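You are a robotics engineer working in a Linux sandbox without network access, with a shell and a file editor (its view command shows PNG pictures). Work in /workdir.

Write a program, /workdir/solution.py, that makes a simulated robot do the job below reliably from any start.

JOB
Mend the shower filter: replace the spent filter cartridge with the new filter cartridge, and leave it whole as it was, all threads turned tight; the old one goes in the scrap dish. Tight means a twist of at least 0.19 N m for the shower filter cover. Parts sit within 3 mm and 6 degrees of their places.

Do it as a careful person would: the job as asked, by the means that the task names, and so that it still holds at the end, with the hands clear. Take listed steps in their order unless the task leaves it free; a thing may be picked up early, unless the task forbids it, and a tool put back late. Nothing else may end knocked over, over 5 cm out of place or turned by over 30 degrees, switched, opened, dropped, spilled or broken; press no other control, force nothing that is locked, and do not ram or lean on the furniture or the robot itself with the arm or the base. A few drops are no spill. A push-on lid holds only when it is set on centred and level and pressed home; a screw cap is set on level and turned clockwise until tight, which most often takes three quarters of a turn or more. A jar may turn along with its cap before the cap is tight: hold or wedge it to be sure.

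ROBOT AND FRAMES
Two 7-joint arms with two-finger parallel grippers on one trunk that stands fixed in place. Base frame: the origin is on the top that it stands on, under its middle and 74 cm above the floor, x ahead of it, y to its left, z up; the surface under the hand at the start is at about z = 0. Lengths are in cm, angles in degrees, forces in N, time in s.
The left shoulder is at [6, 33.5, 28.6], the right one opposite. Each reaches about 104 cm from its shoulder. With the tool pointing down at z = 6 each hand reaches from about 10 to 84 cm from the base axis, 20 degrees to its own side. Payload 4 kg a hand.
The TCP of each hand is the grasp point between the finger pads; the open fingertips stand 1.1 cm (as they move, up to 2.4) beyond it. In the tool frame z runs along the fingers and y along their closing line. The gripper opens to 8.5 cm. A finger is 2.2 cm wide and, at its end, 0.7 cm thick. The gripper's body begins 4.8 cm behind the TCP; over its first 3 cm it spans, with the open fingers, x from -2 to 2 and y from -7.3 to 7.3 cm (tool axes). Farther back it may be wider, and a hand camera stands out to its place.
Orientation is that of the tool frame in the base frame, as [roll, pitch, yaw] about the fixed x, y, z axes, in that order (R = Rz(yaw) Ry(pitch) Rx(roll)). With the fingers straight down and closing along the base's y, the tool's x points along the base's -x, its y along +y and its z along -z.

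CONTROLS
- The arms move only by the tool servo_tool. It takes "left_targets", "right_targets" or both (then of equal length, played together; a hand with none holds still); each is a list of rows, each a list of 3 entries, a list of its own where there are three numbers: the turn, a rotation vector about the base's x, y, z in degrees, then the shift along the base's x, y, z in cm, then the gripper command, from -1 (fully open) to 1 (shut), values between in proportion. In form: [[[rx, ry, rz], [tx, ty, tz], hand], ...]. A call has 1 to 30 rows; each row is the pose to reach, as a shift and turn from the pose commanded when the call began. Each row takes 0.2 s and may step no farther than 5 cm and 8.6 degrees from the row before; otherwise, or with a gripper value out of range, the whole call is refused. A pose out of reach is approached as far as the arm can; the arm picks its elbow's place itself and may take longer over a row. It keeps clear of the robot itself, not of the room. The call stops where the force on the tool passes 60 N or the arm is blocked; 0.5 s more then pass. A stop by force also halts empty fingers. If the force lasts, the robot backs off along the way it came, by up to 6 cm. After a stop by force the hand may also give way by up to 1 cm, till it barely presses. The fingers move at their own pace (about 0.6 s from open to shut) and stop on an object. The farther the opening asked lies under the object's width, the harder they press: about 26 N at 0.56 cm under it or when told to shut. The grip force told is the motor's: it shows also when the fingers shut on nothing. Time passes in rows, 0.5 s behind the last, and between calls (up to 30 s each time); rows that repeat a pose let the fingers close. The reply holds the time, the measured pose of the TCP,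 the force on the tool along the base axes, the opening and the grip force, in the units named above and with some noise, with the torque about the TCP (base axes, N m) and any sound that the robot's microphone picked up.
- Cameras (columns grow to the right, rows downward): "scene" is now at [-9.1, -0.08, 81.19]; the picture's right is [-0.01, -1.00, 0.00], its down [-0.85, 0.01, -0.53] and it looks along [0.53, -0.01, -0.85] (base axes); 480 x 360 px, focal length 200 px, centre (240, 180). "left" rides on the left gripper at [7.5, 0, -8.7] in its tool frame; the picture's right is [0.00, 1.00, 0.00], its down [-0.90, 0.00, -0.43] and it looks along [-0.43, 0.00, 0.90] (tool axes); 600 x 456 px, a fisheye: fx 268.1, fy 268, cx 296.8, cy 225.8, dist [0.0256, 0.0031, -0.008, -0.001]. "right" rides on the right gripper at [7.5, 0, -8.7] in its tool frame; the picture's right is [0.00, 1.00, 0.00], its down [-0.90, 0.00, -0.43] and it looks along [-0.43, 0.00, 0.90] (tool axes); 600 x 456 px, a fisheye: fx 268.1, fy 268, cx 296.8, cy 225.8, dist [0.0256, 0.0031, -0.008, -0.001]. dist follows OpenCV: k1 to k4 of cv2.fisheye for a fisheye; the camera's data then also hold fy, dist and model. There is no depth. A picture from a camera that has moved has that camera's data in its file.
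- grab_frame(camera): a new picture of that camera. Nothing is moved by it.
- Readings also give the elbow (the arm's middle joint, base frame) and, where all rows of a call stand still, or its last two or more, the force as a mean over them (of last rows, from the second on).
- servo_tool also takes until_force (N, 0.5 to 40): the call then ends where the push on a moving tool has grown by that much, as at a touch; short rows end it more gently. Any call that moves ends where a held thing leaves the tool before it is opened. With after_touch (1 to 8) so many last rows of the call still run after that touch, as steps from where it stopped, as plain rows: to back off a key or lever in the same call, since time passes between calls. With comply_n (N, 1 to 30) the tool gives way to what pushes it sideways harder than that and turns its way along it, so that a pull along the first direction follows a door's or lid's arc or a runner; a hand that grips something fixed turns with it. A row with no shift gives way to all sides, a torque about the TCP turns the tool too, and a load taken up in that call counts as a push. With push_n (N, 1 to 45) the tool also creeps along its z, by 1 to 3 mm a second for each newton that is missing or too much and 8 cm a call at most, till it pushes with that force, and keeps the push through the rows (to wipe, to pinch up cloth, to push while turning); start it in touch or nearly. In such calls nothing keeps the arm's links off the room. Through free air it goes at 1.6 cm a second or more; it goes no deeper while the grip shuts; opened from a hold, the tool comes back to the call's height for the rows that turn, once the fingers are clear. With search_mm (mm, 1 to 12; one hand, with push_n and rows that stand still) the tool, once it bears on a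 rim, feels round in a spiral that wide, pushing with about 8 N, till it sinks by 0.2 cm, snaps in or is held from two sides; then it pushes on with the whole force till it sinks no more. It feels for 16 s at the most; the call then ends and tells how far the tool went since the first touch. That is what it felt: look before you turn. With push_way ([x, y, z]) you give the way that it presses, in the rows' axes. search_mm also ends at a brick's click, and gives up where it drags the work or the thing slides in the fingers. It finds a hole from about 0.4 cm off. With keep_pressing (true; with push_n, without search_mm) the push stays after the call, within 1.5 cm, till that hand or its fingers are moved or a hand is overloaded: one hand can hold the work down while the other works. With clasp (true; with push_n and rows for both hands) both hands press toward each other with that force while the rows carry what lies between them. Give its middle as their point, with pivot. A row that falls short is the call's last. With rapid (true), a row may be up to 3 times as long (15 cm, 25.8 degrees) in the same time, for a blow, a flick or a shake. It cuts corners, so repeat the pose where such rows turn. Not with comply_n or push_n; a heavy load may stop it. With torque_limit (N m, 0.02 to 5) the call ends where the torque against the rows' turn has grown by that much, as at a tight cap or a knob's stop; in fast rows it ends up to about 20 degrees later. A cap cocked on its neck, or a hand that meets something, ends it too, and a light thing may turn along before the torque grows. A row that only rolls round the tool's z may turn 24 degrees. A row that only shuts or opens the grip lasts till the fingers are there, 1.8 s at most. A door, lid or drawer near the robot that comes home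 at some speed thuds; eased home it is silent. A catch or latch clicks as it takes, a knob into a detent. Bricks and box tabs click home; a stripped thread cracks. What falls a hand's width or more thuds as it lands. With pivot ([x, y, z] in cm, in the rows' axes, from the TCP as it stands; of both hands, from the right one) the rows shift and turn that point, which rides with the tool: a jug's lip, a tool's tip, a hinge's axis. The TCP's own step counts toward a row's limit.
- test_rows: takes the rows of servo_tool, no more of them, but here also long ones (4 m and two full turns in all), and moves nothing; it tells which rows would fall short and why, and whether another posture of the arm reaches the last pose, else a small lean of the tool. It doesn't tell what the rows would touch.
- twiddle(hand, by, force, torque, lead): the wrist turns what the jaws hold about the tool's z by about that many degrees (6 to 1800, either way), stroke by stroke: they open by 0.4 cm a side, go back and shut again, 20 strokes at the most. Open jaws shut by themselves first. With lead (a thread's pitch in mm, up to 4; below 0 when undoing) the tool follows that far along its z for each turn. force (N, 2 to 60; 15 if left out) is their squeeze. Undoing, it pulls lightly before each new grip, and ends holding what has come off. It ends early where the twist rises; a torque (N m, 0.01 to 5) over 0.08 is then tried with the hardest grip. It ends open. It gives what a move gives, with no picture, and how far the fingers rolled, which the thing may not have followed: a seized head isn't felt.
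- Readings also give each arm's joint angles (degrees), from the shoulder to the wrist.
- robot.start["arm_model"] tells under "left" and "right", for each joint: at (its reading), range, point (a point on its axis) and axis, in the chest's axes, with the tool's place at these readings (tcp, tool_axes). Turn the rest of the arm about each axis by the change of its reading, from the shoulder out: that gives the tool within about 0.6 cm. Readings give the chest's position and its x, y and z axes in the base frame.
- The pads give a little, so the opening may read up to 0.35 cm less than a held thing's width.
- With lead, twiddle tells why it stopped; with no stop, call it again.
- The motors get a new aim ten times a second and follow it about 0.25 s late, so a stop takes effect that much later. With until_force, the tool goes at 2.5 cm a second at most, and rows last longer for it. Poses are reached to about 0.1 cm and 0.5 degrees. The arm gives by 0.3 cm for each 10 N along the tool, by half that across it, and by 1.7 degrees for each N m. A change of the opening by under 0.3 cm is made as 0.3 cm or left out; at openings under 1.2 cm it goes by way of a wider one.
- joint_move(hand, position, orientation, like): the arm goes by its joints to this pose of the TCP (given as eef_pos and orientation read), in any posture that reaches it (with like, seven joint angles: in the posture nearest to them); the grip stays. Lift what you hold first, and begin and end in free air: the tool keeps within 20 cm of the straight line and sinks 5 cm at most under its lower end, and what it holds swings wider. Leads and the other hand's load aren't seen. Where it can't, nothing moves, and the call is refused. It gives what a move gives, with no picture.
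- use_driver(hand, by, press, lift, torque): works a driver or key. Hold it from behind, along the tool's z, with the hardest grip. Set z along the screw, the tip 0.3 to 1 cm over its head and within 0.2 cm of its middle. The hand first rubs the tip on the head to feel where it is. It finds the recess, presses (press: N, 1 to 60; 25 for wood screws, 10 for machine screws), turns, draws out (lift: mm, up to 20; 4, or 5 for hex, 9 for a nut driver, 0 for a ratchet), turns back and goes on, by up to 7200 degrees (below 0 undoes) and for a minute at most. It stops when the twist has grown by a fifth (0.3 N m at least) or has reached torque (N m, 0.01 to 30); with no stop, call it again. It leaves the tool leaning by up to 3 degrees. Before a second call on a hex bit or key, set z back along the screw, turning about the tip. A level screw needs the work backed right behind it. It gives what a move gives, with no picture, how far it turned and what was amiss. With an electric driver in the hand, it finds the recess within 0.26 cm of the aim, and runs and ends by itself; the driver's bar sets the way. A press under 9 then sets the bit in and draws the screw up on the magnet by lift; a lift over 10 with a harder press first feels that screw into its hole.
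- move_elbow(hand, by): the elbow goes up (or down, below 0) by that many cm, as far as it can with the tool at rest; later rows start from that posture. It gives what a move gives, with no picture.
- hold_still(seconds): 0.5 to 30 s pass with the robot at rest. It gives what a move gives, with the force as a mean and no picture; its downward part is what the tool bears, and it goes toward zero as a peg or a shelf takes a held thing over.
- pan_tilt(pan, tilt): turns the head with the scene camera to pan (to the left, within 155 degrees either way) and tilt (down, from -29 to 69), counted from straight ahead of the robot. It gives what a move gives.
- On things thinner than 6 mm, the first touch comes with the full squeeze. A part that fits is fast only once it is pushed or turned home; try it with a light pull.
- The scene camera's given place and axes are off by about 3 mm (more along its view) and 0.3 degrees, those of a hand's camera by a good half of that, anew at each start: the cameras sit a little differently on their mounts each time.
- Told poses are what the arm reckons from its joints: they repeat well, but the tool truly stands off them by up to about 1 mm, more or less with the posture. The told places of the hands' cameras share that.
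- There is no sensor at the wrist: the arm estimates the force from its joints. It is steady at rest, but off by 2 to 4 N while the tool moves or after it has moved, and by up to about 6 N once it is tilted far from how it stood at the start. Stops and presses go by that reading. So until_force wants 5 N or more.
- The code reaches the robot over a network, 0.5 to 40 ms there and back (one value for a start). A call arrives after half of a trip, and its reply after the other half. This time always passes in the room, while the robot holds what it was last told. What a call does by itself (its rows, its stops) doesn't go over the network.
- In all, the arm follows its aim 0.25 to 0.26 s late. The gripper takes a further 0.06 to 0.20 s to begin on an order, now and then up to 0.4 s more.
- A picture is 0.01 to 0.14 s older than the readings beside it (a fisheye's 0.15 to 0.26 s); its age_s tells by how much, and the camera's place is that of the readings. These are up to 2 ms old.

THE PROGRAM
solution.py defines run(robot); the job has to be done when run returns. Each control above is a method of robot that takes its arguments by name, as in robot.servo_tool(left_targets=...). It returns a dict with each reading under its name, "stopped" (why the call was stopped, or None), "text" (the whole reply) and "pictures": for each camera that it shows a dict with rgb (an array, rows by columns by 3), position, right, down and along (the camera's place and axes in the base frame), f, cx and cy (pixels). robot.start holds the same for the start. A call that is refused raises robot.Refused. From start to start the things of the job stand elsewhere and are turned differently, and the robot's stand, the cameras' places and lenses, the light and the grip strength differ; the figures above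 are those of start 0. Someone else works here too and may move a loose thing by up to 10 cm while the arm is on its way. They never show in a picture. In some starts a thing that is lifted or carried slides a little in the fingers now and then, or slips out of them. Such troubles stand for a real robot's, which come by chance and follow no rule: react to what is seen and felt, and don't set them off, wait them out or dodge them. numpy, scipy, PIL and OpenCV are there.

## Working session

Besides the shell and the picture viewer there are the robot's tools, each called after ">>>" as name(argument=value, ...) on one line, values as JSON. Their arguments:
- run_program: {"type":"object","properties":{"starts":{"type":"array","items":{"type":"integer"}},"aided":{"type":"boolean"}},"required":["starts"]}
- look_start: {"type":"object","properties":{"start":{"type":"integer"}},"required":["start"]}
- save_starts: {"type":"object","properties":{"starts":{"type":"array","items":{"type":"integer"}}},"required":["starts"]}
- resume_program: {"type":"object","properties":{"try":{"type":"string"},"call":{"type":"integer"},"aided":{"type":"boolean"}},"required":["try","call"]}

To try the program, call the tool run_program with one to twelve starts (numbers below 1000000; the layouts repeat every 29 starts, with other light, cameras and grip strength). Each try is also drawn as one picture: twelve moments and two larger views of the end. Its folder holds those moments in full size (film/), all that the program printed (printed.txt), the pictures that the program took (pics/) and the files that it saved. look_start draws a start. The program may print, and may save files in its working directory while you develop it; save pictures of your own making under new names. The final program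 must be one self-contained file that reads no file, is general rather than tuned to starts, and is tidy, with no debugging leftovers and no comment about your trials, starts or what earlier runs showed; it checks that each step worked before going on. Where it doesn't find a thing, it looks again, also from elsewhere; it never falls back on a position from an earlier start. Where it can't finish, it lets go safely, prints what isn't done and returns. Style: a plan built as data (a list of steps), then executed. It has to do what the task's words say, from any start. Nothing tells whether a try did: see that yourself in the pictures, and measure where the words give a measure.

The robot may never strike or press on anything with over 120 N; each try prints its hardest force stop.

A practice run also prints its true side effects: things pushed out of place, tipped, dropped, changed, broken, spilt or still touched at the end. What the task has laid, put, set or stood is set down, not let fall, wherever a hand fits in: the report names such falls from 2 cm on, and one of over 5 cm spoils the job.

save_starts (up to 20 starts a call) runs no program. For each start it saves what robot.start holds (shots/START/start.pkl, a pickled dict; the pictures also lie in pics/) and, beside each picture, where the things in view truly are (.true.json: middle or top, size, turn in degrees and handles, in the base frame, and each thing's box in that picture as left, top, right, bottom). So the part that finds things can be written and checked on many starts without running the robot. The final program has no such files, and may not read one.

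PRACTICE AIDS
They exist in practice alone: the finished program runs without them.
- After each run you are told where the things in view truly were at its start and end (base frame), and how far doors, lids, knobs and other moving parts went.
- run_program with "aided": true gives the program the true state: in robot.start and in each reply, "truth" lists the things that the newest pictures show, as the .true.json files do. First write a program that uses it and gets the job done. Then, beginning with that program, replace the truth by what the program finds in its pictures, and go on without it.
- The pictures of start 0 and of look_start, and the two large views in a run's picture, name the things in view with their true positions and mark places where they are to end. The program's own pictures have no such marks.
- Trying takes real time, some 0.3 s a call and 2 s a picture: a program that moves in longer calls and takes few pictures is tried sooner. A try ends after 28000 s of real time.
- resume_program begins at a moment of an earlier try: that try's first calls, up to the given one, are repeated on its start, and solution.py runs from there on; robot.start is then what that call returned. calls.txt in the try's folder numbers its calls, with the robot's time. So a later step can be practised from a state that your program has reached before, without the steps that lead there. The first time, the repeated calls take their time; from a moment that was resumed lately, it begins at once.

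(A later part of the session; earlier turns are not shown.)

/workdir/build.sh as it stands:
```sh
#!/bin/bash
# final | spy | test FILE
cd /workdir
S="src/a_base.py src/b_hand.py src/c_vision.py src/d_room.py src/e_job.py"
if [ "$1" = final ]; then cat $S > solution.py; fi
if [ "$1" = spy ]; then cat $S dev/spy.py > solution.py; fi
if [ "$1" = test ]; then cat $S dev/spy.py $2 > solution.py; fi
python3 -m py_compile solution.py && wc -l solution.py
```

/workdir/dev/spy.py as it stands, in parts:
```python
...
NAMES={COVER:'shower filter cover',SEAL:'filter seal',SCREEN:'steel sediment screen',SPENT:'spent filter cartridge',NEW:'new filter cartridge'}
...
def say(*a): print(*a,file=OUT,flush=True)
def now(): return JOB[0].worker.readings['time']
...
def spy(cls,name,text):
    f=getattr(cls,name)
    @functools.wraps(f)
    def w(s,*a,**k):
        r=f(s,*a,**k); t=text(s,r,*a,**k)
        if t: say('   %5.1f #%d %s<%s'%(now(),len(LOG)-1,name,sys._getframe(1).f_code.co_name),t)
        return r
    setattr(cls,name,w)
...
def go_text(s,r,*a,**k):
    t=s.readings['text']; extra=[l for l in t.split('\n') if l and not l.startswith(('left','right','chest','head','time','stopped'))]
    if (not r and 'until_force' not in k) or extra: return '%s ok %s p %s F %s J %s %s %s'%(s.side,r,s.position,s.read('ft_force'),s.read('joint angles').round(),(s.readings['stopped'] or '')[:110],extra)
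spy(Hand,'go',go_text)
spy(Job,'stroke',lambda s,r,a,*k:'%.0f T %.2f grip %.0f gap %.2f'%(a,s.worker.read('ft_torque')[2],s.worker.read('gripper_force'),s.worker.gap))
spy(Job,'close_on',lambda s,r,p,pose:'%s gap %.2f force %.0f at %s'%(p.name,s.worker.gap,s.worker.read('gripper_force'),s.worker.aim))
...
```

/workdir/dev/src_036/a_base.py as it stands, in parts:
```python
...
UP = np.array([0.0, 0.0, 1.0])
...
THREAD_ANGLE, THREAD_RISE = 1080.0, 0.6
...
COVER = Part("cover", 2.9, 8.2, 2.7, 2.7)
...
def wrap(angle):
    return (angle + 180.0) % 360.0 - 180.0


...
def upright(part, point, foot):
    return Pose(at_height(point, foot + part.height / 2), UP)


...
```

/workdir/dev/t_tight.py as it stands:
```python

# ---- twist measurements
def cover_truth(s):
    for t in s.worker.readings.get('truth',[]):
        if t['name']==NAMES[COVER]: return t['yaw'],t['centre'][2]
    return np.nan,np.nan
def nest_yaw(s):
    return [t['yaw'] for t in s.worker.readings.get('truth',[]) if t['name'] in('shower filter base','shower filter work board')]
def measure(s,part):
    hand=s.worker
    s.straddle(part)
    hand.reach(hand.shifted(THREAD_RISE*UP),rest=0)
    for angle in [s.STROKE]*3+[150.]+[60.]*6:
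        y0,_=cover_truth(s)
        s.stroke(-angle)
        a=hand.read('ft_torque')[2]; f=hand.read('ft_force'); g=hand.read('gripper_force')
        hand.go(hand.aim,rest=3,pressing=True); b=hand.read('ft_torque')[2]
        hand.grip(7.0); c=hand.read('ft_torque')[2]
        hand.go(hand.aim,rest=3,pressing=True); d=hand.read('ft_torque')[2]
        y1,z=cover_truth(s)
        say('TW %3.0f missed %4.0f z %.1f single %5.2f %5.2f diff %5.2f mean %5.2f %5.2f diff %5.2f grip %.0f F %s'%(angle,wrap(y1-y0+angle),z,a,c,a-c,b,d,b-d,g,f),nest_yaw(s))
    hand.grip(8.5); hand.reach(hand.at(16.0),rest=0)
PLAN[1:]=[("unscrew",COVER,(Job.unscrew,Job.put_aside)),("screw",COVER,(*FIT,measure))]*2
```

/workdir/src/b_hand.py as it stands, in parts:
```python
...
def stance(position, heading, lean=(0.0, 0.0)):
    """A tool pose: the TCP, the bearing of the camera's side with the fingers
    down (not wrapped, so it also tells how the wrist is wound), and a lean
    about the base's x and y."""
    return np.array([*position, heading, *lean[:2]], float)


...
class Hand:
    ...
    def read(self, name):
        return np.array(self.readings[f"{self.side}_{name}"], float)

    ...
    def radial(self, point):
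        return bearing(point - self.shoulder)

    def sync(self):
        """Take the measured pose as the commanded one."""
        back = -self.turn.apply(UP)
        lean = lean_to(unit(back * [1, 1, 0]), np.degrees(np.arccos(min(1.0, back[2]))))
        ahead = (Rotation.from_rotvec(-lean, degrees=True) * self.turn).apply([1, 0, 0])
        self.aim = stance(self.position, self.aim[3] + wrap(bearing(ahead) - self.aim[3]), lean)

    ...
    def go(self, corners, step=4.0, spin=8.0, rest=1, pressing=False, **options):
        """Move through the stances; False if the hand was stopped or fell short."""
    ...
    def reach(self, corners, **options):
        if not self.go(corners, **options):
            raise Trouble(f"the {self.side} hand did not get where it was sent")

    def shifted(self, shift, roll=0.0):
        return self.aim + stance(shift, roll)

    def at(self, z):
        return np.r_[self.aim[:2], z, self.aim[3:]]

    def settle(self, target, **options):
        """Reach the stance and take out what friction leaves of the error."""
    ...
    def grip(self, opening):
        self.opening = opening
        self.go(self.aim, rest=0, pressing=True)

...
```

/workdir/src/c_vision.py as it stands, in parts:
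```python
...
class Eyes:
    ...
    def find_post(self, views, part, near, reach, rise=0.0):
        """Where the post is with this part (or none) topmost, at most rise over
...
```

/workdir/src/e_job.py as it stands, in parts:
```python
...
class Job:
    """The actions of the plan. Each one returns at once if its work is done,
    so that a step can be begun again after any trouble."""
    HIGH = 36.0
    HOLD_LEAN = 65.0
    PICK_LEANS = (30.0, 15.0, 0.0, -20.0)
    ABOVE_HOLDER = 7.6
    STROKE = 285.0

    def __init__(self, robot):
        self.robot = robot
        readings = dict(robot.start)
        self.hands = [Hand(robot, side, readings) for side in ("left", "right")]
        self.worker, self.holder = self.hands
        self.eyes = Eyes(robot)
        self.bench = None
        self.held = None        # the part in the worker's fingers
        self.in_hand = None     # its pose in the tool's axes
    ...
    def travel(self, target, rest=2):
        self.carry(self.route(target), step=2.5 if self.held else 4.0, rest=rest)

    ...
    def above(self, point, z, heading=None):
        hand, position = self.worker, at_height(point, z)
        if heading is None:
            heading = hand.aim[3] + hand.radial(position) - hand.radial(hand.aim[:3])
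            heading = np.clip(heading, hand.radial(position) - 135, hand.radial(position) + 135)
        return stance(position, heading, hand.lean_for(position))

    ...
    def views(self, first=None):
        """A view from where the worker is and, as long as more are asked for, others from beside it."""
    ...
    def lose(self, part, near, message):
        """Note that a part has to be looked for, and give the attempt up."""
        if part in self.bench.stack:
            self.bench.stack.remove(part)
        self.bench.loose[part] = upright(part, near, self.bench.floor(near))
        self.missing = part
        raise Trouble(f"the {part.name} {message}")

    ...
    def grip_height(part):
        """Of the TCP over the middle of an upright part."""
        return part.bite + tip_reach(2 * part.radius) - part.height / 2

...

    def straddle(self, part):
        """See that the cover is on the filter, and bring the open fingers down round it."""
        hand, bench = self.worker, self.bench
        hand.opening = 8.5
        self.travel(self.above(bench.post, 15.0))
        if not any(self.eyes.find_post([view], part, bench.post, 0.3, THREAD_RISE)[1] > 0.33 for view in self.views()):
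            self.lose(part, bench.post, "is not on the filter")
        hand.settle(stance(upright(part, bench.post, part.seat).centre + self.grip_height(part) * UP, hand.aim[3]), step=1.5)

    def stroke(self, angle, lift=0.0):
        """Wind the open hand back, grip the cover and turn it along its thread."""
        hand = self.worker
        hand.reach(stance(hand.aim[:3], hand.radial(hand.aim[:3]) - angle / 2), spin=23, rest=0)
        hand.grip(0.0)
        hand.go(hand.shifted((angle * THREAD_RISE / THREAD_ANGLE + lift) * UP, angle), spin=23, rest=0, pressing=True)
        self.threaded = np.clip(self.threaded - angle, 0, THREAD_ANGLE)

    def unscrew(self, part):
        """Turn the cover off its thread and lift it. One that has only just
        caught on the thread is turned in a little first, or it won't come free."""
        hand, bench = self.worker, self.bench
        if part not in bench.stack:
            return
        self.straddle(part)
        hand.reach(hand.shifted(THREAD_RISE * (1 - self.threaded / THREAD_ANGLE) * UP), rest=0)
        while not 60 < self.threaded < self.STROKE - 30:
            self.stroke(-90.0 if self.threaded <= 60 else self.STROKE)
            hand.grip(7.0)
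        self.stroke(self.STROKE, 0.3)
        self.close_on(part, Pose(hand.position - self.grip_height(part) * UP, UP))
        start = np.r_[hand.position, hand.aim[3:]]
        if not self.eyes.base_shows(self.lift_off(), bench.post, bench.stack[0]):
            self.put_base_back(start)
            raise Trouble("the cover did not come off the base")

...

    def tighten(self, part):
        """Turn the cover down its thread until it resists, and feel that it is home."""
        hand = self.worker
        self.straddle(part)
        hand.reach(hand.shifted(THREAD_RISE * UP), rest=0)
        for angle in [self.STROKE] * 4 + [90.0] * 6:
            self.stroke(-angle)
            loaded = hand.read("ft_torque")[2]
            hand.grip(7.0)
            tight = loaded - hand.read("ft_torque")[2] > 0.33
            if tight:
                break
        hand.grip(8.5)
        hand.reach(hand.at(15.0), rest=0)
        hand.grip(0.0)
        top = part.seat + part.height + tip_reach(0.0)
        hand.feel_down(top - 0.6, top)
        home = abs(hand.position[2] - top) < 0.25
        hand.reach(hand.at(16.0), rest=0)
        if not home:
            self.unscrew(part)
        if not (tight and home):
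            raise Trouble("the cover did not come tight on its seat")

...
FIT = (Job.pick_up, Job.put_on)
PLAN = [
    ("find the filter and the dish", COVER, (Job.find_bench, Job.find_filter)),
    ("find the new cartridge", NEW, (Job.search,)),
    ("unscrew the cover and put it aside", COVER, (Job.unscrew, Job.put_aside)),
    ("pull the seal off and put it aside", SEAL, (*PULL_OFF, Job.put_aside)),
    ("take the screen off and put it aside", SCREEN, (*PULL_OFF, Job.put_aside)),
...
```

```bash
cd /workdir && for d in runs/045_*; do echo $d; grep "^TW\|^!!" $d/trace.txt | cut -c1-150; done
```

```text
runs/045_start1003
TW 285 missed    0 z 7.2 single  0.07  0.02 diff  0.05 mean  0.05  0.03 diff  0.02 grip 28 F [-3.1 -3.5  0.8] [90.0, 90.0]
TW 285 missed   -1 z 7.1 single  0.13  0.11 diff  0.02 mean  0.13  0.10 diff  0.03 grip 28 F [-3.2 -2.6 -0.6] [90.0, 90.0]
TW 285 missed    0 z 6.9 single  0.15  0.15 diff  0.00 mean  0.07  0.16 diff -0.09 grip 28 F [-1.1 -1.3 -0.2] [90.0, 90.0]
TW 150 missed   -1 z 6.8 single  0.10  0.06 diff  0.04 mean  0.09  0.04 diff  0.05 grip 28 F [-0.6 -3.4  1.8] [90.0, 90.0]
TW  60 missed    4 z 6.8 single  0.97  0.10 diff  0.87 mean  0.93  0.09 diff  0.84 grip 28 F [ 0.8 -4.9 -0.4] [89.0, 90.0]
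TW  60 missed   60 z 6.8 single  0.85  0.14 diff  0.71 mean  0.85  0.14 diff  0.71 grip 27 F [-1.2 -4.   2. ] [89.0, 90.0]
TW  60 missed   60 z 6.8 single  0.80  0.02 diff  0.78 mean  0.80  0.01 diff  0.79 grip 26 F [-1.4 -5.1  1.6] [89.0, 90.0]
TW  60 missed   60 z 6.8 single  0.86  0.09 diff  0.77 mean  0.86  0.09 diff  0.77 grip 26 F [-1.1 -4.7  0. ] [89.0, 90.0]
TW  60 missed   60 z 6.8 single  0.82  0.03 diff  0.79 mean  0.80  0.05 diff  0.75 grip 24 F [-0.8 -5.1  0.5] [89.0, 90.0]
TW  60 missed   60 z 6.8 single  0.89  0.17 diff  0.72 mean  0.91  0.15 diff  0.76 grip 26 F [-0.7 -5.6  1.8] [89.0, 90.0]
TW 285 missed   -1 z 7.2 single  0.11  0.06 diff  0.05 mean  0.09  0.05 diff  0.04 grip 28 F [-3.7 -3.9  2.1] [90.0, 90.0]
TW 285 missed    0 z 7.1 single  0.09  0.04 diff  0.05 mean  0.06  0.05 diff  0.01 grip 28 F [-1.6 -3.4  2.7] [90.0, 90.0]
TW 285 missed   -1 z 6.9 single  0.16  0.15 diff  0.01 mean  0.16  0.15 diff  0.01 grip 28 F [-3.6 -3.4  1.7] [90.0, 90.0]
TW 150 missed   -1 z 6.8 single  0.09  0.05 diff  0.04 mean  0.08  0.06 diff  0.02 grip 28 F [-2.3 -2.9  0.1] [90.0, 90.0]
TW  60 missed    6 z 6.8 single  0.31  0.07 diff  0.24 mean  0.31  0.05 diff  0.26 grip 27 F [-0.2 -3.6  1.2] [89.0, 90.0]
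TW  60 missed   60 z 6.8 single  0.47  0.17 diff  0.30 mean  0.48  0.15 diff  0.33 grip 27 F [-0.7 -2.2  0.3] [89.0, 90.0]
TW  60 missed   60 z 6.8 single  0.45  0.21 diff  0.24 mean  0.46  0.21 diff  0.25 grip 27 F [ 1.3 -4.7 -0.2] [88.0, 90.0]
TW  60 missed   60 z 6.8 single  0.17  0.11 diff  0.06 mean  0.20  0.12 diff  0.08 grip 26 F [-0.1 -1.2 -0.7] [88.0, 90.0]
TW  60 missed   60 z 6.8 single  0.35  0.22 diff  0.13 mean  0.34  0.22 diff  0.12 grip 27 F [-2.4 -2.8  0.8] [88.0, 90.0]
TW  60 missed   60 z 6.8 single  0.28 -0.01 diff  0.29 mean  0.29 -0.01 diff  0.30 grip 27 F [-2.2 -2.8  1.2] [88.0, 89.0]
!! 441.8 The filter has its new cartridge and is tight; the spent one is in the dish.
runs/045_start1012
TW 285 missed    0 z 7.2 single -0.03 -0.08 diff  0.05 mean -0.03 -0.08 diff  0.05 grip 24 F [-0.4 -0.6  3. ] [45.0, 45.0]
TW 285 missed    0 z 7.1 single  0.02  0.04 diff -0.02 mean  0.01  0.04 diff -0.03 grip 24 F [ 1.1 -0.3  2.7] [45.0, 45.0]
TW 285 missed    0 z 6.9 single -0.21 -0.18 diff -0.03 mean -0.18 -0.17 diff -0.01 grip 24 F [-0.4  0.   3. ] [45.0, 45.0]
TW 150 missed    0 z 6.8 single  0.01 -0.03 diff  0.04 mean  0.04 -0.02 diff  0.06 grip 24 F [ 1.2 -1.2  0.7] [45.0, 45.0]
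TW  60 missed    3 z 6.8 single  0.40  0.03 diff  0.37 mean  0.37  0.03 diff  0.34 grip 24 F [ 1.4  1.3 -0.1] [44.0, 45.0]
TW  60 missed   59 z 6.8 single  0.58  0.06 diff  0.52 mean  0.58  0.06 diff  0.52 grip 24 F [1.  1.2 0. ] [44.0, 45.0]
TW  60 missed   60 z 6.8 single  0.34 -0.12 diff  0.46 mean  0.36 -0.11 diff  0.47 grip 24 F [-0.1  1.5  0.9] [44.0, 45.0]
TW  60 missed   60 z 6.8 single  0.21 -0.05 diff  0.26 mean  0.17 -0.04 diff  0.21 grip 23 F [-0.3  0.7  2. ] [44.0, 45.0]
TW  60 missed   60 z 6.8 single  0.35 -0.12 diff  0.47 mean  0.24 -0.11 diff  0.35 grip 24 F [-1.6  0.   0.8] [44.0, 45.0]
TW  60 missed   60 z 6.8 single  0.51 -0.24 diff  0.75 mean  0.42 -0.24 diff  0.66 grip 24 F [-1.9 -1.5  1.5] [44.0, 45.0]
TW 285 missed    0 z 7.2 single -0.16 -0.14 diff -0.02 mean -0.17 -0.14 diff -0.03 grip 24 F [-1.6 -0.8  1. ] [44.0, 45.0]
TW 285 missed    0 z 7.1 single -0.05 -0.08 diff  0.03 mean -0.08 -0.08 diff  0.00 grip 23 F [-1.4 -0.7  1.1] [44.0, 45.0]
TW 285 missed   -1 z 6.9 single  0.00  0.09 diff -0.09 mean  0.01  0.09 diff -0.08 grip 24 F [-0.6 -0.3  1.8] [44.0, 45.0]
TW 150 missed    1 z 6.8 single -0.10 -0.14 diff  0.04 mean -0.14 -0.14 diff  0.00 grip 24 F [-1.9 -0.9  1.2] [44.0, 45.0]
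TW  60 missed    3 z 6.8 single  0.28  0.03 diff  0.25 mean  0.16  0.03 diff  0.13 grip 24 F [-1.6  0.4  1.2] [44.0, 45.0]
TW  60 missed   60 z 6.8 single -0.04  0.01 diff -0.05 mean -0.06  0.01 diff -0.07 grip 22 F [-1.1 -0.1  0.7] [44.0, 45.0]
TW  60 missed   60 z 6.8 single  0.23 -0.14 diff  0.37 mean  0.11 -0.14 diff  0.25 grip 24 F [-1.3 -0.2  0.8] [44.0, 45.0]
TW  60 missed   60 z 6.8 single  0.21 -0.17 diff  0.38 mean  0.18 -0.16 diff  0.34 grip 24 F [-3.6 -0.9  0.6] [44.0, 45.0]
TW  60 missed   60 z 6.8 single  0.36  0.07 diff  0.29 mean  0.36  0.07 diff  0.29 grip 23 F [-2.5 -1.4  1.4] [43.0, 45.0]
TW  60 missed   60 z 6.8 single  0.24 -0.04 diff  0.28 mean  0.26 -0.04 diff  0.30 grip 23 F [-2.3 -0.3  0.4] [43.0, 45.0]
!! 430.1 The filter has its new cartridge and is tight; the spent one is in the dish.
runs/045_start22
TW 285 missed    0 z 7.2 single  0.03  0.06 diff -0.03 mean  0.04  0.04 diff  0.00 grip 29 F [ 1.3 -2.1  0. ] [-1.0, 0.0]
TW 285 missed    1 z 7.1 single -0.07 -0.11 diff  0.04 mean -0.01 -0.12 diff  0.11 grip 29 F [ 0.9 -3.2  0.1] [0.0, 0.0]
TW 285 missed   -1 z 6.9 single -0.11 -0.14 diff  0.03 mean -0.18 -0.15 diff -0.03 grip 29 F [-1.8 -0.6  0. ] [0.0, 0.0]
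TW 150 missed    0 z 6.8 single -0.06 -0.06 diff  0.00 mean -0.04 -0.07 diff  0.03 grip 29 F [ 3.2  1.8 -2. ] [0.0, 0.0]
TW  60 missed    3 z 6.8 single  0.26  0.06 diff  0.20 mean  0.23  0.05 diff  0.18 grip 29 F [ 1.2 -0.7 -1.1] [-1.0, 0.0]
TW  60 missed   60 z 6.8 single  0.10 -0.09 diff  0.19 mean  0.10 -0.10 diff  0.20 grip 28 F [ 3.5 -0.2 -2.2] [-1.0, 0.0]
TW  60 missed   60 z 6.8 single  0.20 -0.11 diff  0.31 mean  0.13 -0.12 diff  0.25 grip 28 F [ 0.   2.5 -0.5] [-1.0, 0.0]
TW  60 missed   60 z 6.8 single  0.23 -0.01 diff  0.24 mean  0.21 -0.01 diff  0.22 grip 28 F [1.5 0.4 0.7] [-1.0, 0.0]
TW  60 missed   60 z 6.8 single  0.18 -0.03 diff  0.21 mean  0.11 -0.02 diff  0.13 grip 28 F [ 0.9  0.1 -0.8] [-1.0, 0.0]
TW  60 missed   60 z 6.8 single  0.23  0.08 diff  0.15 mean  0.24  0.07 diff  0.17 grip 28 F [-0.4 -1.5 -1. ] [-1.0, 0.0]
TW 285 missed    0 z 7.2 single -0.11 -0.09 diff -0.02 mean -0.10 -0.08 diff -0.02 grip 28 F [ 1.3 -1.4  2.1] [0.0, 0.0]
TW 285 missed    0 z 7.1 single -0.08 -0.05 diff -0.03 mean -0.04 -0.04 diff  0.00 grip 29 F [ 1.2 -0.8  0.4] [0.0, 0.0]
TW 285 missed    0 z 6.9 single -0.07 -0.14 diff  0.07 mean  0.00 -0.14 diff  0.14 grip 28 F [ 2.3 -1.8 -1. ] [0.0, 0.0]
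TW 150 missed    0 z 6.8 single  0.00  0.06 diff -0.06 mean  0.03  0.05 diff -0.02 grip 29 F [ 0.  -0.4  0.2] [-1.0, 0.0]
TW  60 missed    3 z 6.8 single  0.29  0.02 diff  0.27 mean  0.29  0.02 diff  0.27 grip 28 F [ 0.7  1.5 -0.4] [-1.0, 0.0]
TW  60 missed   60 z 6.8 single  0.08 -0.06 diff  0.14 mean  0.09 -0.05 diff  0.14 grip 26 F [ 0.4  1.4 -1.6] [-1.0, 0.0]
TW  60 missed   60 z 6.8 single  0.42 -0.03 diff  0.45 mean  0.41 -0.05 diff  0.46 grip 28 F [-0.2  0.7 -1. ] [-1.0, 0.0]
TW  60 missed   60 z 6.8 single  0.07 -0.10 diff  0.17 mean  0.00 -0.11 diff  0.11 grip 29 F [ 0.4 -1.9 -1.2] [-1.0, 0.0]
TW  60 missed   60 z 6.8 single  0.15 -0.07 diff  0.22 mean  0.05 -0.07 diff  0.12 grip 28 F [-2.2 -0.2 -1. ] [-1.0, 0.0]
TW  60 missed   60 z 6.8 single  0.11 -0.05 diff  0.16 mean  0.08 -0.06 diff  0.14 grip 29 F [-1.8 -0.8  0.4] [-1.0, 0.0]
!! 433.4 The filter has its new cartridge and is tight; the spent one is in the dish.
runs/045_start6
TW 285 missed    0 z 7.2 single  0.07 -0.17 diff  0.24 mean  0.07 -0.16 diff  0.23 grip 30 F [ 2.  -1.9  1.1] [-90.0, -90.0]
TW 285 missed   -1 z 7.1 single  0.00 -0.02 diff  0.02 mean -0.01 -0.01 diff  0.00 grip 30 F [ 1.7 -2.4  4.5] [-90.0, -90.0]
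TW 285 missed    0 z 6.9 single -0.04 -0.24 diff  0.20 mean -0.04 -0.25 diff  0.21 grip 30 F [ 3.1 -1.4  0.5] [-90.0, -90.0]
TW 150 missed    0 z 6.8 single  0.02 -0.05 diff  0.07 mean  0.01 -0.05 diff  0.06 grip 30 F [ 3.5  0.  -1.2] [-90.0, -90.0]
TW  60 missed    4 z 6.8 single  0.41 -0.07 diff  0.48 mean  0.38 -0.06 diff  0.44 grip 29 F [ 4.  -3.2  1.6] [-91.0, -90.0]
TW  60 missed   60 z 6.8 single  0.57 -0.11 diff  0.68 mean  0.58 -0.11 diff  0.69 grip 27 F [ 2.9 -0.6  0.1] [-91.0, -90.0]
TW  60 missed   60 z 6.8 single  0.62 -0.21 diff  0.83 mean  0.59 -0.20 diff  0.79 grip 29 F [ 3.  -2.3  0.7] [-91.0, -90.0]
TW  60 missed   60 z 6.8 single  0.73  0.09 diff  0.64 mean  0.67  0.10 diff  0.57 grip 27 F [ 3.2 -1.3  0.1] [-91.0, -90.0]
TW  60 missed   60 z 6.8 single  0.63  0.01 diff  0.62 mean  0.65 -0.01 diff  0.66 grip 28 F [ 3.6 -1.3  1.6] [-91.0, -90.0]
TW  60 missed   60 z 6.8 single  0.67 -0.16 diff  0.83 mean  0.63 -0.17 diff  0.80 grip 28 F [ 2.5 -1.1  0. ] [-91.0, -90.0]
TW 285 missed    0 z 7.2 single  0.03 -0.06 diff  0.09 mean  0.03 -0.06 diff  0.09 grip 30 F [ 4.  -2.7  1.2] [-90.0, -90.0]
TW 285 missed   -1 z 7.1 single  0.04 -0.10 diff  0.14 mean  0.02 -0.12 diff  0.14 grip 29 F [ 4.6 -3.6  0.5] [-90.0, -90.0]
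TW 285 missed    0 z 6.9 single  0.05 -0.22 diff  0.27 mean  0.03 -0.22 diff  0.25 grip 30 F [ 3.2 -0.8  0.6] [-90.0, -90.0]
TW 150 missed    0 z 6.8 single -0.06 -0.09 diff  0.03 mean -0.08 -0.11 diff  0.03 grip 29 F [ 3.9  0.1 -0.2] [-90.0, -90.0]
TW  60 missed    3 z 6.8 single  0.50 -0.13 diff  0.63 mean  0.46 -0.13 diff  0.59 grip 29 F [ 4.2 -2.1  1.6] [-91.0, -90.0]
TW  60 missed   60 z 6.8 single  0.70 -0.03 diff  0.73 mean  0.71 -0.03 diff  0.74 grip 30 F [ 5.  -0.6  0.6] [-91.0, -90.0]
TW  60 missed   60 z 6.8 single  0.53 -0.05 diff  0.58 mean  0.54 -0.05 diff  0.59 grip 28 F [ 2.7 -0.6  0.9] [-91.0, -90.0]
TW  60 missed   60 z 6.8 single  0.61 -0.12 diff  0.73 mean  0.67 -0.13 diff  0.80 grip 29 F [ 2.8 -0.9  1.1] [-91.0, -90.0]
TW  60 missed   60 z 6.8 single  0.49  0.00 diff  0.49 mean  0.47  0.00 diff  0.47 grip 29 F [3.5 0.5 1.6] [-91.0, -90.0]
TW  60 missed   60 z 6.8 single  0.44 -0.25 diff  0.69 mean  0.42 -0.25 diff  0.67 grip 30 F [4.5 0.6 1.1] [-91.0, -90.0]
!! 420.0 The filter has its new cartridge and is tight; the spent one is in the dish.
runs/045_start70
TW 285 missed   -1 z 7.2 single  0.16  0.00 diff  0.16 mean  0.14  0.00 diff  0.14 grip 23 F [-3.6  0.1  2.7] [135.0, 135.0]
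TW 285 missed   -1 z 7.1 single  0.12  0.07 diff  0.05 mean  0.12  0.07 diff  0.05 grip 24 F [-2.4  0.1 -0.6] [135.0, 135.0]
TW 285 missed    0 z 6.9 single  0.09  0.11 diff -0.02 mean  0.07  0.10 diff -0.03 grip 24 F [-5.5  1.2 -0.2] [135.0, 135.0]
TW 150 missed    0 z 6.8 single  0.08  0.07 diff  0.01 mean  0.10  0.07 diff  0.03 grip 24 F [-1.   0.2  0.7] [135.0, 135.0]
TW  60 missed    5 z 6.8 single  0.66  0.19 diff  0.47 mean  0.60  0.18 diff  0.42 grip 23 F [-1.   0.9  0.9] [134.0, 135.0]
TW  60 missed   60 z 6.8 single  0.28  0.11 diff  0.17 mean  0.28  0.11 diff  0.17 grip 22 F [-0.3  0.4  0.4] [134.0, 135.0]
TW  60 missed   60 z 6.8 single  0.20  0.05 diff  0.15 mean  0.20  0.05 diff  0.15 grip 23 F [-1.1  0.   0.2] [134.0, 135.0]
TW  60 missed   60 z 6.8 single  0.42  0.17 diff  0.25 mean  0.39  0.16 diff  0.23 grip 24 F [ 0.1 -0.7  0.2] [134.0, 135.0]
TW  60 missed   60 z 6.8 single  0.52  0.12 diff  0.40 mean  0.52  0.13 diff  0.39 grip 24 F [-0.8 -1.2  0.7] [134.0, 135.0]
TW  60 missed   60 z 6.8 single  0.56  0.16 diff  0.40 mean  0.51  0.16 diff  0.35 grip 24 F [-0.6 -0.9 -0.3] [134.0, 135.0]
TW 285 missed    0 z 7.2 single  0.06  0.00 diff  0.06 mean  0.06  0.00 diff  0.06 grip 23 F [-4.   1.   0.2] [135.0, 135.0]
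TW 285 missed   -1 z 7.1 single  0.12  0.07 diff  0.05 mean  0.04  0.11 diff -0.07 grip 24 F [-3.7  1.1 -0.9] [135.0, 135.0]
TW 285 missed    0 z 6.9 single  0.00  0.05 diff -0.05 mean -0.05  0.05 diff -0.10 grip 24 F [-1.   2.6 -0.9] [135.0, 135.0]
TW 150 missed    0 z 6.8 single  0.19  0.14 diff  0.05 mean  0.19  0.12 diff  0.07 grip 24 F [-1.3 -0.7 -0.4] [135.0, 135.0]
TW  60 missed    4 z 6.8 single  0.69  0.22 diff  0.47 mean  0.65  0.21 diff  0.44 grip 24 F [ 0.   0.2 -0.6] [134.0, 135.0]
TW  60 missed   60 z 6.8 single  0.49  0.00 diff  0.49 mean  0.47 -0.01 diff  0.48 grip 23 F [-2.1  0.  -1.5] [134.0, 135.0]
TW  60 missed   60 z 6.8 single  0.72 -0.01 diff  0.73 mean  0.71 -0.01 diff  0.72 grip 24 F [-1.5 -0.1  0.9] [134.0, 135.0]
TW  60 missed   60 z 6.8 single  0.66  0.13 diff  0.53 mean  0.69  0.13 diff  0.56 grip 23 F [-1.4 -1.5 -1.1] [134.0, 135.0]
TW  60 missed   60 z 6.8 single  0.74  0.12 diff  0.62 mean  0.69  0.09 diff  0.60 grip 24 F [ 0.  -0.2  0. ] [134.0, 135.0]
TW  60 missed   60 z 6.8 single  0.34  0.03 diff  0.31 mean  0.33  0.03 diff  0.30 grip 23 F [-0.6 -2.2  0.3] [134.0, 135.0]
!! 421.5 The filter has its new cartridge and is tight; the spent one is in the dish.
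```

```bash
cd /workdir && python3 - <<'E'
s=open('dev/t_tight.py').read()
s=s[:s.index('def measure')]+'''def probe(s,limit,spin):
    hand=s.worker; y0,_=cover_truth(s)
    hand.reach(stance(hand.aim[:3],hand.radial(hand.aim[:3])+20),spin=23,rest=0)
    hand.grip(0.0); h0=hand.aim[3]; t0=hand.read('ft_torque')[2]
    ok=hand.go(hand.shifted(-40*THREAD_RISE/THREAD_ANGLE*UP,-40),spin=spin,rest=0,pressing=True,torque_limit=limit)
    why=hand.readings['stopped']; a=hand.read('ft_torque')[2]
    hand.grip(7.0); c=hand.read('ft_torque')[2]; y1,z=cover_truth(s)
    say('TW limit %.2f spin %d hand %4.0f cover %4.0f z %.1f gripped %.2f diff %5.2f %s'%(limit,spin,hand.aim[3]-h0,wrap(y1-y0),z,t0-c,a-c,(why or '')[:90]))
def twid(s):
    hand=s.worker; y0,_=cover_truth(s); t0=now()
    r=s.robot.twiddle(hand=hand.side,by=40,force=40,torque=0.35,lead=2); hand.readings.update(r); hand.sync(); y1,z=cover_truth(s)
    say('TW twiddle cover %4.0f t %.1f'%(wrap(y1-y0),now()-t0),r['stopped'],[l for l in r['text'].split('\\n') if l and not l.startswith(('left','right','chest','head','time'))])
    hand.grip(7.0)
def measure(s,part):
    hand=s.worker
    s.straddle(part)
    hand.reach(hand.shifted(THREAD_RISE*UP),rest=0)
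    for k in range(3):
        s.stroke(-190); hand.grip(7.0)
        probe(s,0.3,4); probe(s,0.3,8); probe(s,0.22,4)
    twid(s)
    s.stroke(-200); hand.grip(7.0); say('TW --')
    for k in range(3):
        probe(s,0.3,4); probe(s,0.3,8); probe(s,0.4,4)
    twid(s); twid(s)
    hand.grip(8.5); hand.reach(hand.at(16.0),rest=0)
PLAN[1:]=[("unscrew",COVER,(Job.unscrew,Job.put_aside)),("screw",COVER,(*FIT,measure))]
'''
open('dev/t_tight2.py','w').write(s)
E
./build.sh test dev/t_tight2.py
```

```text
1698 solution.py
```

>>> run_program(starts=[1012,22,6,70], aided=true)

```text
start 1012: the program ran to its end; ended at 302 s after 171 calls; force stops 0; side effects: none; picture: runs/046_start1012/film.png
truly, at the start (base frame, cm): new filter cartridge middle [48.6, 1.7, 2.9], turned -55.0 degrees; shower filter cover middle [32.5, -9.8, 6.8], turned 45.0 degrees; scrap top [61.7, 20.3, 1.3], turned 45.0 degrees; shower filter leaflet middle [27.0, 23.6, 13.3], turned 56.0 degrees; shower filter base middle [32.5, -9.8, 4.8], turned 45.0 degrees; shower filter work board middle [43.5, 4.6, 0.9], turned 45.0 degrees; scrap dish middle [61.7, 20.3, 2.2], turned 45.0 degrees
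truly, at the end (base frame, cm): new filter cartridge middle [48.6, 1.8, 2.9], turned -56.0 degrees; shower filter cover middle [32.4, -9.8, 6.8], turned 97.0 degrees; scrap top [61.7, 20.3, 1.3], turned 45.0 degrees; shower filter base middle [32.4, -9.8, 4.8], turned 46.0 degrees; shower filter work board middle [43.5, 4.7, 0.9], turned 45.0 degrees; shower filter leaflet middle [27.0, 23.6, 13.3], turned 56.0 degrees
The filter has its new cartridge and is tight; the spent one is in the dish.

start 22: the program ran to its end; ended at 303 s after 173 calls; force stops 0; side effects: none; picture: runs/046_start22/film.png
truly, at the start (base frame, cm): new filter cartridge middle [36.9, -18.9, 2.9], turned 124.0 degrees; shower filter cover middle [26.0, -14.9, 6.8], turned 0.0 degrees; scrap top [68.0, -14.3, 1.3], turned 0.0 degrees; shower filter leaflet middle [37.7, 9.0, 13.3], turned -4.0 degrees; shower filter work board middle [44.0, -12.5, 0.9], turned 0.0 degrees; scrap dish middle [68.0, -14.3, 2.2], turned 0.0 degrees; shower filter base middle [26.0, -14.9, 4.8], turned 0.0 degrees
truly, at the end (base frame, cm): new filter cartridge middle [36.8, -18.9, 2.9], turned 124.0 degrees; shower filter cover middle [25.9, -14.9, 6.8], turned 47.0 degrees; scrap top [67.9, -14.3, 1.3], turned 0.0 degrees; shower filter base middle [25.9, -14.9, 4.8], turned 1.0 degrees; shower filter work board middle [43.9, -12.5, 0.9], turned 0.0 degrees; shower filter leaflet middle [37.7, 9.0, 13.3], turned -4.0 degrees
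The filter has its new cartridge and is tight; the spent one is in the dish.

start 6: the program ran to its end; ended at 287 s after 168 calls; force stops 0; side effects: none; picture: runs/046_start6/film.png
truly, at the start (base frame, cm): new filter cartridge middle [21.1, 0.8, 2.9], turned -18.0 degrees; shower filter cover middle [20.1, 19.0, 6.8], turned -90.0 degrees; scrap top [20.7, -23.0, 1.3], turned -90.0 degrees; shower filter leaflet middle [48.2, -5.9, 13.3], turned -90.0 degrees; shower filter work board middle [22.5, 1.0, 0.9], turned -90.0 degrees; shower filter base middle [20.1, 19.0, 4.8], turned -90.0 degrees; scrap dish middle [20.7, -23.0, 2.2], turned -90.0 degrees
truly, at the end (base frame, cm): new filter cartridge middle [21.1, 0.9, 2.9], turned -18.0 degrees; shower filter cover middle [20.2, 19.1, 6.8], turned -53.0 degrees; scrap top [20.7, -22.9, 1.3], turned -90.0 degrees; shower filter base middle [20.2, 19.1, 4.8], turned -90.0 degrees; shower filter work board middle [22.5, 1.1, 0.9], turned -90.0 degrees; shower filter leaflet middle [48.2, -5.9, 13.3], turned -90.0 degrees
The filter has its new cartridge and is tight; the spent one is in the dish.

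start 70: the program ran to its end; ended at 293 s after 170 calls; force stops 0; side effects: none; picture: runs/046_start70/film.png
truly, at the start (base frame, cm): new filter cartridge middle [42.9, 0.7, 2.9], turned 15.0 degrees; shower filter cover middle [55.8, -13.5, 6.8], turned 135.0 degrees; scrap top [25.7, 15.8, 1.3], turned 135.0 degrees; shower filter leaflet middle [28.4, -26.4, 13.3], turned 143.0 degrees; shower filter base middle [55.8, -13.5, 4.8], turned 135.0 degrees; shower filter work board middle [41.4, -2.5, 0.9], turned 135.0 degrees; scrap dish middle [25.7, 15.8, 2.2], turned 135.0 degrees
truly, at the end (base frame, cm): new filter cartridge middle [42.9, 0.7, 2.9], turned 15.0 degrees; shower filter cover middle [55.8, -13.5, 6.8], turned -162.0 degrees; scrap top [25.7, 15.8, 1.3], turned 135.0 degrees; shower filter base middle [55.8, -13.5, 4.8], turned 136.0 degrees; shower filter work board middle [41.4, -2.5, 0.9], turned 135.0 degrees; shower filter leaflet middle [28.4, -26.4, 13.3], turned 143.0 degrees
The filter has its new cartridge and is tight; the spent one is in the dish.
```

```bash
cd /workdir && for d in runs/046_*; do echo $d; grep "^TW\|^!!" $d/trace.txt | sed 's/^TW //; s/stopped in row/row/; s/(.* hand): //' | cut -c1-330 | awk '/^limit/{print substr($0,1,105); next}{print}'; done
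```

```text
runs/046_start1012
limit 0.30 spin 4 hand  -40 cover  -40 z 7.3 gripped -0.04 diff  0.04 
limit 0.30 spin 8 hand  -40 cover  -40 z 7.3 gripped -0.17 diff -0.08 
limit 0.22 spin 4 hand  -40 cover  -41 z 7.2 gripped 0.08 diff -0.03 
limit 0.30 spin 4 hand  -40 cover  -40 z 7.1 gripped -0.07 diff  0.00 
limit 0.30 spin 8 hand  -27 cover  -27 z 7.1 gripped -0.08 diff -0.04 row 5 the torque grew by the amount
limit 0.22 spin 4 hand  -10 cover  -10 z 7.1 gripped -0.12 diff -0.04 row 4 the torque grew by the amount
limit 0.30 spin 4 hand  -40 cover  -40 z 7.0 gripped -0.10 diff -0.08 
limit 0.30 spin 8 hand  -40 cover  -40 z 6.9 gripped 0.12 diff -0.02 
limit 0.22 spin 4 hand  -40 cover  -40 z 6.9 gripped 0.01 diff  0.00 
twiddle cover  -40 t 5.7 None ['fingers rolled: 40.0', 'strokes: 1']
--
limit 0.30 spin 4 hand    0 cover    3 z 6.8 gripped -0.11 diff -0.07 row 2 the torque grew by the amount
limit 0.30 spin 8 hand   -5 cover    2 z 6.8 gripped 0.01 diff -0.35 row 3 the torque grew by the amount 
limit 0.40 spin 4 hand   -4 cover   -2 z 6.8 gripped -0.03 diff  0.06 row 3 the torque grew by the amount
limit 0.30 spin 4 hand   -3 cover   -1 z 6.8 gripped -0.19 diff -0.06 row 3 the torque grew by the amount
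limit 0.30 spin 8 hand   -3 cover    4 z 6.8 gripped 0.21 diff -0.18 row 2 the torque grew by the amount 
limit 0.40 spin 4 hand   -4 cover   -3 z 6.8 gripped -0.04 diff -0.09 row 3 the torque grew by the amount
limit 0.30 spin 4 hand   -3 cover    0 z 6.8 gripped -0.25 diff -0.18 row 3 the torque grew by the amount
limit 0.30 spin 8 hand   -4 cover    2 z 6.8 gripped 0.20 diff -0.31 row 3 the torque grew by the amount 
limit 0.40 spin 4 hand   -6 cover   -2 z 6.8 gripped -0.10 diff -0.09 row 4 the torque grew by the amount
twiddle cover   -1 t 12.4 the twist at the wrist rose to the torque asked for ['fingers rolled: 2.0', 'strokes: 2', 'stopped: the twist at the wrist rose to the torque asked for']
twiddle cover    1 t 12.1 the twist at the wrist rose to the torque asked for ['fingers rolled: 2.0', 'strokes: 2', 'stopped: the twist at the wrist rose to the torque asked for']
!! 300.3 The filter has its new cartridge and is tight; the spent one is in the dish.
runs/046_start22
limit 0.30 spin 4 hand  -40 cover  -40 z 7.3 gripped 0.08 diff  0.04 
limit 0.30 spin 8 hand  -40 cover  -40 z 7.3 gripped -0.04 diff -0.06 
limit 0.22 spin 4 hand  -40 cover  -40 z 7.2 gripped 0.05 diff  0.03 
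limit 0.30 spin 4 hand  -40 cover  -40 z 7.1 gripped -0.12 diff  0.11 
limit 0.30 spin 8 hand  -40 cover  -40 z 7.1 gripped 0.03 diff  0.03 
limit 0.22 spin 4 hand  -40 cover  -40 z 7.1 gripped 0.12 diff  0.16 
limit 0.30 spin 4 hand  -40 cover  -40 z 6.9 gripped -0.06 diff -0.02 
limit 0.30 spin 8 hand  -40 cover  -40 z 6.9 gripped 0.15 diff  0.00 
limit 0.22 spin 4 hand  -40 cover  -39 z 6.9 gripped 0.07 diff  0.06 
twiddle cover  -40 t 5.7 None ['fingers rolled: 40.0', 'strokes: 1']
--
limit 0.30 spin 4 hand   -3 cover    2 z 6.8 gripped 0.08 diff -0.06 row 3 the torque grew by the amount 
limit 0.30 spin 8 hand   -4 cover    1 z 6.8 gripped 0.11 diff -0.21 row 3 the torque grew by the amount 
limit 0.40 spin 4 hand   -9 cover   -2 z 6.8 gripped -0.03 diff  0.01 row 4 the torque grew by the amount
limit 0.30 spin 4 hand   -8 cover   -1 z 6.8 gripped 0.00 diff  0.03 row 3 the torque grew by the amount 
limit 0.30 spin 8 hand   -2 cover    5 z 6.8 gripped -0.02 diff -0.31 row 2 the torque grew by the amount
limit 0.40 spin 4 hand   -7 cover   -3 z 6.8 gripped -0.05 diff  0.01 row 4 the torque grew by the amount
limit 0.30 spin 4 hand   -9 cover   -1 z 6.8 gripped 0.09 diff -0.06 row 4 the torque grew by the amount 
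limit 0.30 spin 8 hand   -4 cover    2 z 6.8 gripped -0.03 diff -0.19 row 2 the torque grew by the amount
limit 0.40 spin 4 hand   -9 cover   -2 z 6.8 gripped 0.08 diff -0.06 row 4 the torque grew by the amount 
twiddle cover    1 t 12.1 the twist at the wrist rose to the torque asked for ['fingers rolled: 2.0', 'strokes: 2', 'stopped: the twist at the wrist rose to the torque asked for']
twiddle cover    0 t 12.5 the twist at the wrist rose to the torque asked for ['fingers rolled: 2.0', 'strokes: 2', 'stopped: the twist at the wrist rose to the torque asked for']
!! 301.6 The filter has its new cartridge and is tight; the spent one is in the dish.
runs/046_start6
limit 0.30 spin 4 hand  -40 cover  -41 z 7.3 gripped 0.09 diff  0.11 
limit 0.30 spin 8 hand  -40 cover  -40 z 7.3 gripped 0.17 diff  0.07 
limit 0.22 spin 4 hand   -7 cover   -6 z 7.2 gripped 0.00 diff  0.02 row 4 the torque grew by the amount 
limit 0.30 spin 4 hand  -40 cover  -40 z 7.1 gripped 0.06 diff  0.01 
limit 0.30 spin 8 hand  -40 cover  -40 z 7.1 gripped 0.10 diff -0.01 
limit 0.22 spin 4 hand  -40 cover  -40 z 7.1 gripped 0.33 diff  0.21 
limit 0.30 spin 4 hand  -40 cover  -40 z 6.9 gripped 0.13 diff  0.03 
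limit 0.30 spin 8 hand  -40 cover  -40 z 6.9 gripped 0.04 diff  0.09 
limit 0.22 spin 4 hand  -21 cover  -21 z 6.9 gripped -0.15 diff -0.10 row 7 the torque grew by the amount
twiddle cover  -40 t 5.7 None ['fingers rolled: 40.0', 'strokes: 1']
--
limit 0.30 spin 4 hand   -5 cover    0 z 6.8 gripped 0.12 diff  0.04 row 3 the torque grew by the amount 
limit 0.30 spin 8 hand   -5 cover    2 z 6.8 gripped -0.04 diff -0.27 row 3 the torque grew by the amount
limit 0.40 spin 4 hand   -5 cover   -1 z 6.8 gripped 0.20 diff  0.01 row 4 the torque grew by the amount 
limit 0.30 spin 4 hand   -4 cover    0 z 6.8 gripped 0.16 diff  0.04 row 3 the torque grew by the amount 
limit 0.30 spin 8 hand   -4 cover    1 z 6.8 gripped -0.35 diff -0.11 row 2 the torque grew by the amount
limit 0.40 spin 4 hand   -3 cover   -1 z 6.8 gripped -0.06 diff -0.01 row 3 the torque grew by the amount
limit 0.30 spin 4 hand   -3 cover    1 z 6.8 gripped -0.09 diff  0.15 row 3 the torque grew by the amount
limit 0.30 spin 8 hand   -3 cover    0 z 6.8 gripped -0.13 diff  0.02 row 2 the torque grew by the amount
limit 0.40 spin 4 hand   -4 cover   -1 z 6.8 gripped -0.14 diff -0.17 row 3 the torque grew by the amount
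twiddle cover   -1 t 12.1 the twist at the wrist rose to the torque asked for ['fingers rolled: 2.0', 'strokes: 2', 'stopped: the twist at the wrist rose to the torque asked for']
twiddle cover    2 t 12.1 the twist at the wrist rose to the torque asked for ['fingers rolled: 2.0', 'strokes: 2', 'stopped: the twist at the wrist rose to the torque asked for']
!! 285.6 The filter has its new cartridge and is tight; the spent one is in the dish.
runs/046_start70
limit 0.30 spin 4 hand  -40 cover  -40 z 7.3 gripped 0.16 diff  0.07 
limit 0.30 spin 8 hand  -37 cover  -38 z 7.3 gripped -0.25 diff -0.03 row 6 the torque grew by the amount
limit 0.22 spin 4 hand  -40 cover  -40 z 7.2 gripped 0.20 diff  0.00 
limit 0.30 spin 4 hand  -16 cover  -17 z 7.1 gripped -0.13 diff -0.05 row 5 the torque grew by the amount
limit 0.30 spin 8 hand  -40 cover  -40 z 7.1 gripped 0.06 diff -0.03 
limit 0.22 spin 4 hand  -14 cover  -14 z 7.1 gripped 0.00 diff -0.04 row 6 the torque grew by the amount 
limit 0.30 spin 4 hand  -40 cover  -40 z 7.0 gripped 0.13 diff  0.00 
limit 0.30 spin 8 hand  -40 cover  -40 z 6.9 gripped -0.03 diff  0.03 
limit 0.22 spin 4 hand  -23 cover  -23 z 6.9 gripped -0.24 diff  0.04 row 7 the torque grew by the amount
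twiddle cover  -41 t 5.7 None ['fingers rolled: 40.0', 'strokes: 1']
--
limit 0.30 spin 4 hand   -0 cover    2 z 6.8 gripped -0.09 diff -0.23 row 2 the torque grew by the amount
limit 0.30 spin 8 hand   -3 cover    3 z 6.8 gripped 0.07 diff -0.20 row 2 the torque grew by the amount 
limit 0.40 spin 4 hand   -4 cover   -3 z 6.8 gripped -0.18 diff -0.12 row 3 the torque grew by the amount
limit 0.30 spin 4 hand   -4 cover    1 z 6.8 gripped -0.10 diff -0.13 row 3 the torque grew by the amount
limit 0.30 spin 8 hand   -5 cover    0 z 6.8 gripped 0.01 diff -0.23 row 3 the torque grew by the amount 
limit 0.40 spin 4 hand   -5 cover    0 z 6.8 gripped 0.06 diff -0.14 row 3 the torque grew by the amount 
limit 0.30 spin 4 hand   -3 cover   -1 z 6.8 gripped -0.04 diff -0.16 row 3 the torque grew by the amount
limit 0.30 spin 8 hand   -4 cover    1 z 6.8 gripped 0.09 diff -0.26 row 2 the torque grew by the amount 
limit 0.40 spin 4 hand   -3 cover   -1 z 6.8 gripped -0.20 diff -0.16 row 3 the torque grew by the amount
twiddle cover    0 t 12.4 the twist at the wrist rose to the torque asked for ['fingers rolled: 11.0', 'strokes: 2', 'stopped: the twist at the wrist rose to the torque asked for']
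twiddle cover    0 t 12.0 the twist at the wrist rose to the torque asked for ['fingers rolled: 2.0', 'strokes: 2', 'stopped: the twist at the wrist rose to the torque asked for']
!! 291.6 The filter has its new cartridge and is tight; the spent one is in the dish.
```

```bash
cd /workdir && python3 - <<'E'
p='src/e_job.py'; s=open(p).read()
old=s[s.index('    def straddle(self, part):'):s.index('    def unscrew(self, part):')]
new='''    def straddle(self, part):
        """See that the cover is on the filter, and bring the open fingers down round it."""
        hand, bench = self.worker, self.bench
        hand.opening = 8.5
        self.travel(self.above(bench.post, 15.0))
        if not any(self.eyes.find_post([view], part, bench.post, 0.3, THREAD_RISE)[1] > 0.33 for view in self.views()):
            self.lose(part, bench.post, "is not on the filter")
        pose = upright(part, bench.post, part.seat + THREAD_RISE * (1 - self.threaded / THREAD_ANGLE))
        hand.settle(stance(pose.centre + self.grip_height(part) * UP, hand.aim[3]), step=1.5)

    def stroke(self, angle, lift=0.0, spin=23, **options):
        """Wind the open hand back, grip the cover and turn it along its thread; False if the turn was stopped."""
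        hand = self.worker
        hand.reach(stance(hand.aim[:3], hand.radial(hand.aim[:3]) - angle / 2), spin=23, rest=0)
        hand.grip(0.0)
        self.threaded = np.clip(self.threaded - angle, 0, THREAD_ANGLE)
        turned = hand.shifted((angle * THREAD_RISE / THREAD_ANGLE + lift) * UP, angle)
        return hand.go(turned, spin=spin, rest=0, pressing=True, **options)

'''
s=s.replace(old,new)
old='''        self.straddle(part)
        hand.reach(hand.shifted(THREAD_RISE * (1 - self.threaded / THREAD_ANGLE) * UP), rest=0)
        while not'''
assert old in s
s=s.replace(old,'''        self.straddle(part)
        while not''')
old=s[s.index('    def tighten(self, part):'):s.index('        hand.grip(8.5)\n        hand.reach(hand.at(15.0), rest=0)\n        hand.grip(0.0)')]
new='''    def tighten(self, part):
        """Turn the cover down its whole thread and on until it resists, and feel that it is home."""
        hand = self.worker
        self.straddle(part)
        while self.threaded < THREAD_ANGLE:
            self.stroke(-self.STROKE)
            hand.grip(7.0)
        for _ in range(8):
            tight = not self.stroke(-60.0, spin=4, torque_limit=self.TWIST)
            hand.go(hand.shifted(0 * UP, -16), rest=0, pressing=True)   # the wrist springs back after a stop
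            hand.grip(7.0)
            if tight:
                break
'''
s=s.replace(old,new)
old='''        if not home:
            self.unscrew(part)
'''
new='''        if not home:
            self.threaded = 4 * self.STROKE     # it is stuck somewhere, so undo more than the whole thread
            self.unscrew(part)
'''
assert old in s; s=s.replace(old,new)
s=s.replace('''    STROKE = 285.0
''','''    STROKE = 285.0
    TWIST = 0.4     # N m; twice what counts as tight
''')
open(p,'w').write(s)
p='dev/spy.py'; s=open(p).read()
s=s.replace('''spy(Job,'stroke',lambda s,r,a,*k:'%.0f T %.2f grip %.0f gap %.2f'%(a,''','''def rel(s):
    y={t['name']:t['yaw'] for t in s.worker.readings.get('truth',[])}
    return y.get(NAMES[COVER],np.nan)
spy(Job,'stroke',lambda s,r,a,*k,**kw:'%.0f %s yaw %.0f T %.2f grip %.0f gap %.2f'%(a,r,rel(s),''')
s=s.replace("if (not r and 'until_force' not in k) or extra","if (not r and 'until_force' not in k and 'torque_limit' not in k) or extra")
open(p,'w').write(s)
E
cat dev/t_jam.py; sed -n '/def tighten/,/did not come tight/p' src/e_job.py
```

```text
def run(robot):
    job=Job(robot); job.step='t'
    B=job.bench=Bench(np.array([44,-12.5,0]),0.,np.array([68,-14.3,0]),[h.shoulder for h in job.hands]); B.post=np.array([26.1,-14.98,0]); B.loose[NEW]=upright(NEW,[42.7,-11],0.9)
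    job.threaded=THREAD_ANGLE
    execute(job,PLAN[2]); execute(job,RETREAT); dump()
    def tighten(self, part):
        """Turn the cover down its whole thread and on until it resists, and feel that it is home."""
        hand = self.worker
        self.straddle(part)
        while self.threaded < THREAD_ANGLE:
            self.stroke(-self.STROKE)
            hand.grip(7.0)
        for _ in range(8):
            tight = not self.stroke(-60.0, spin=4, torque_limit=self.TWIST)
            hand.go(hand.shifted(0 * UP, -16), rest=0, pressing=True)   # the wrist springs back after a stop
            hand.grip(7.0)
            if tight:
                break
        hand.grip(8.5)
        hand.reach(hand.at(15.0), rest=0)
        hand.grip(0.0)
        top = part.seat + part.height + tip_reach(0.0)
        hand.feel_down(top - 0.6, top)
        home = abs(hand.position[2] - top) < 0.25
        hand.reach(hand.at(16.0), rest=0)
        if not home:
            self.threaded = 4 * self.STROKE     # it is stuck somewhere, so undo more than the whole thread
            self.unscrew(part)
        if not (tight and home):
            raise Trouble("the cover did not come tight on its seat")
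```

```bash
cd /workdir && cat > dev/t_tight3.py <<'E'

# ---- cover only; the first tightening is cut short
N=[0]; _stroke=Job.stroke
def stroke(s,angle,*a,**k):
    if s.step=='screw' and angle<0 and N[0]<5:
        N[0]+=1
        if N[0]>1+int(s.bench.direction>20): s.threaded=np.clip(s.threaded-angle,0,THREAD_ANGLE); return False
    return _stroke(s,angle,*a,**k)
Job.stroke=stroke
PLAN[1:]=[("unscrew",COVER,(Job.unscrew,Job.put_aside)),("screw",COVER,(*FIT,Job.tighten))]
E
./build.sh test dev/t_tight3.py
```

```text
1680 solution.py
```

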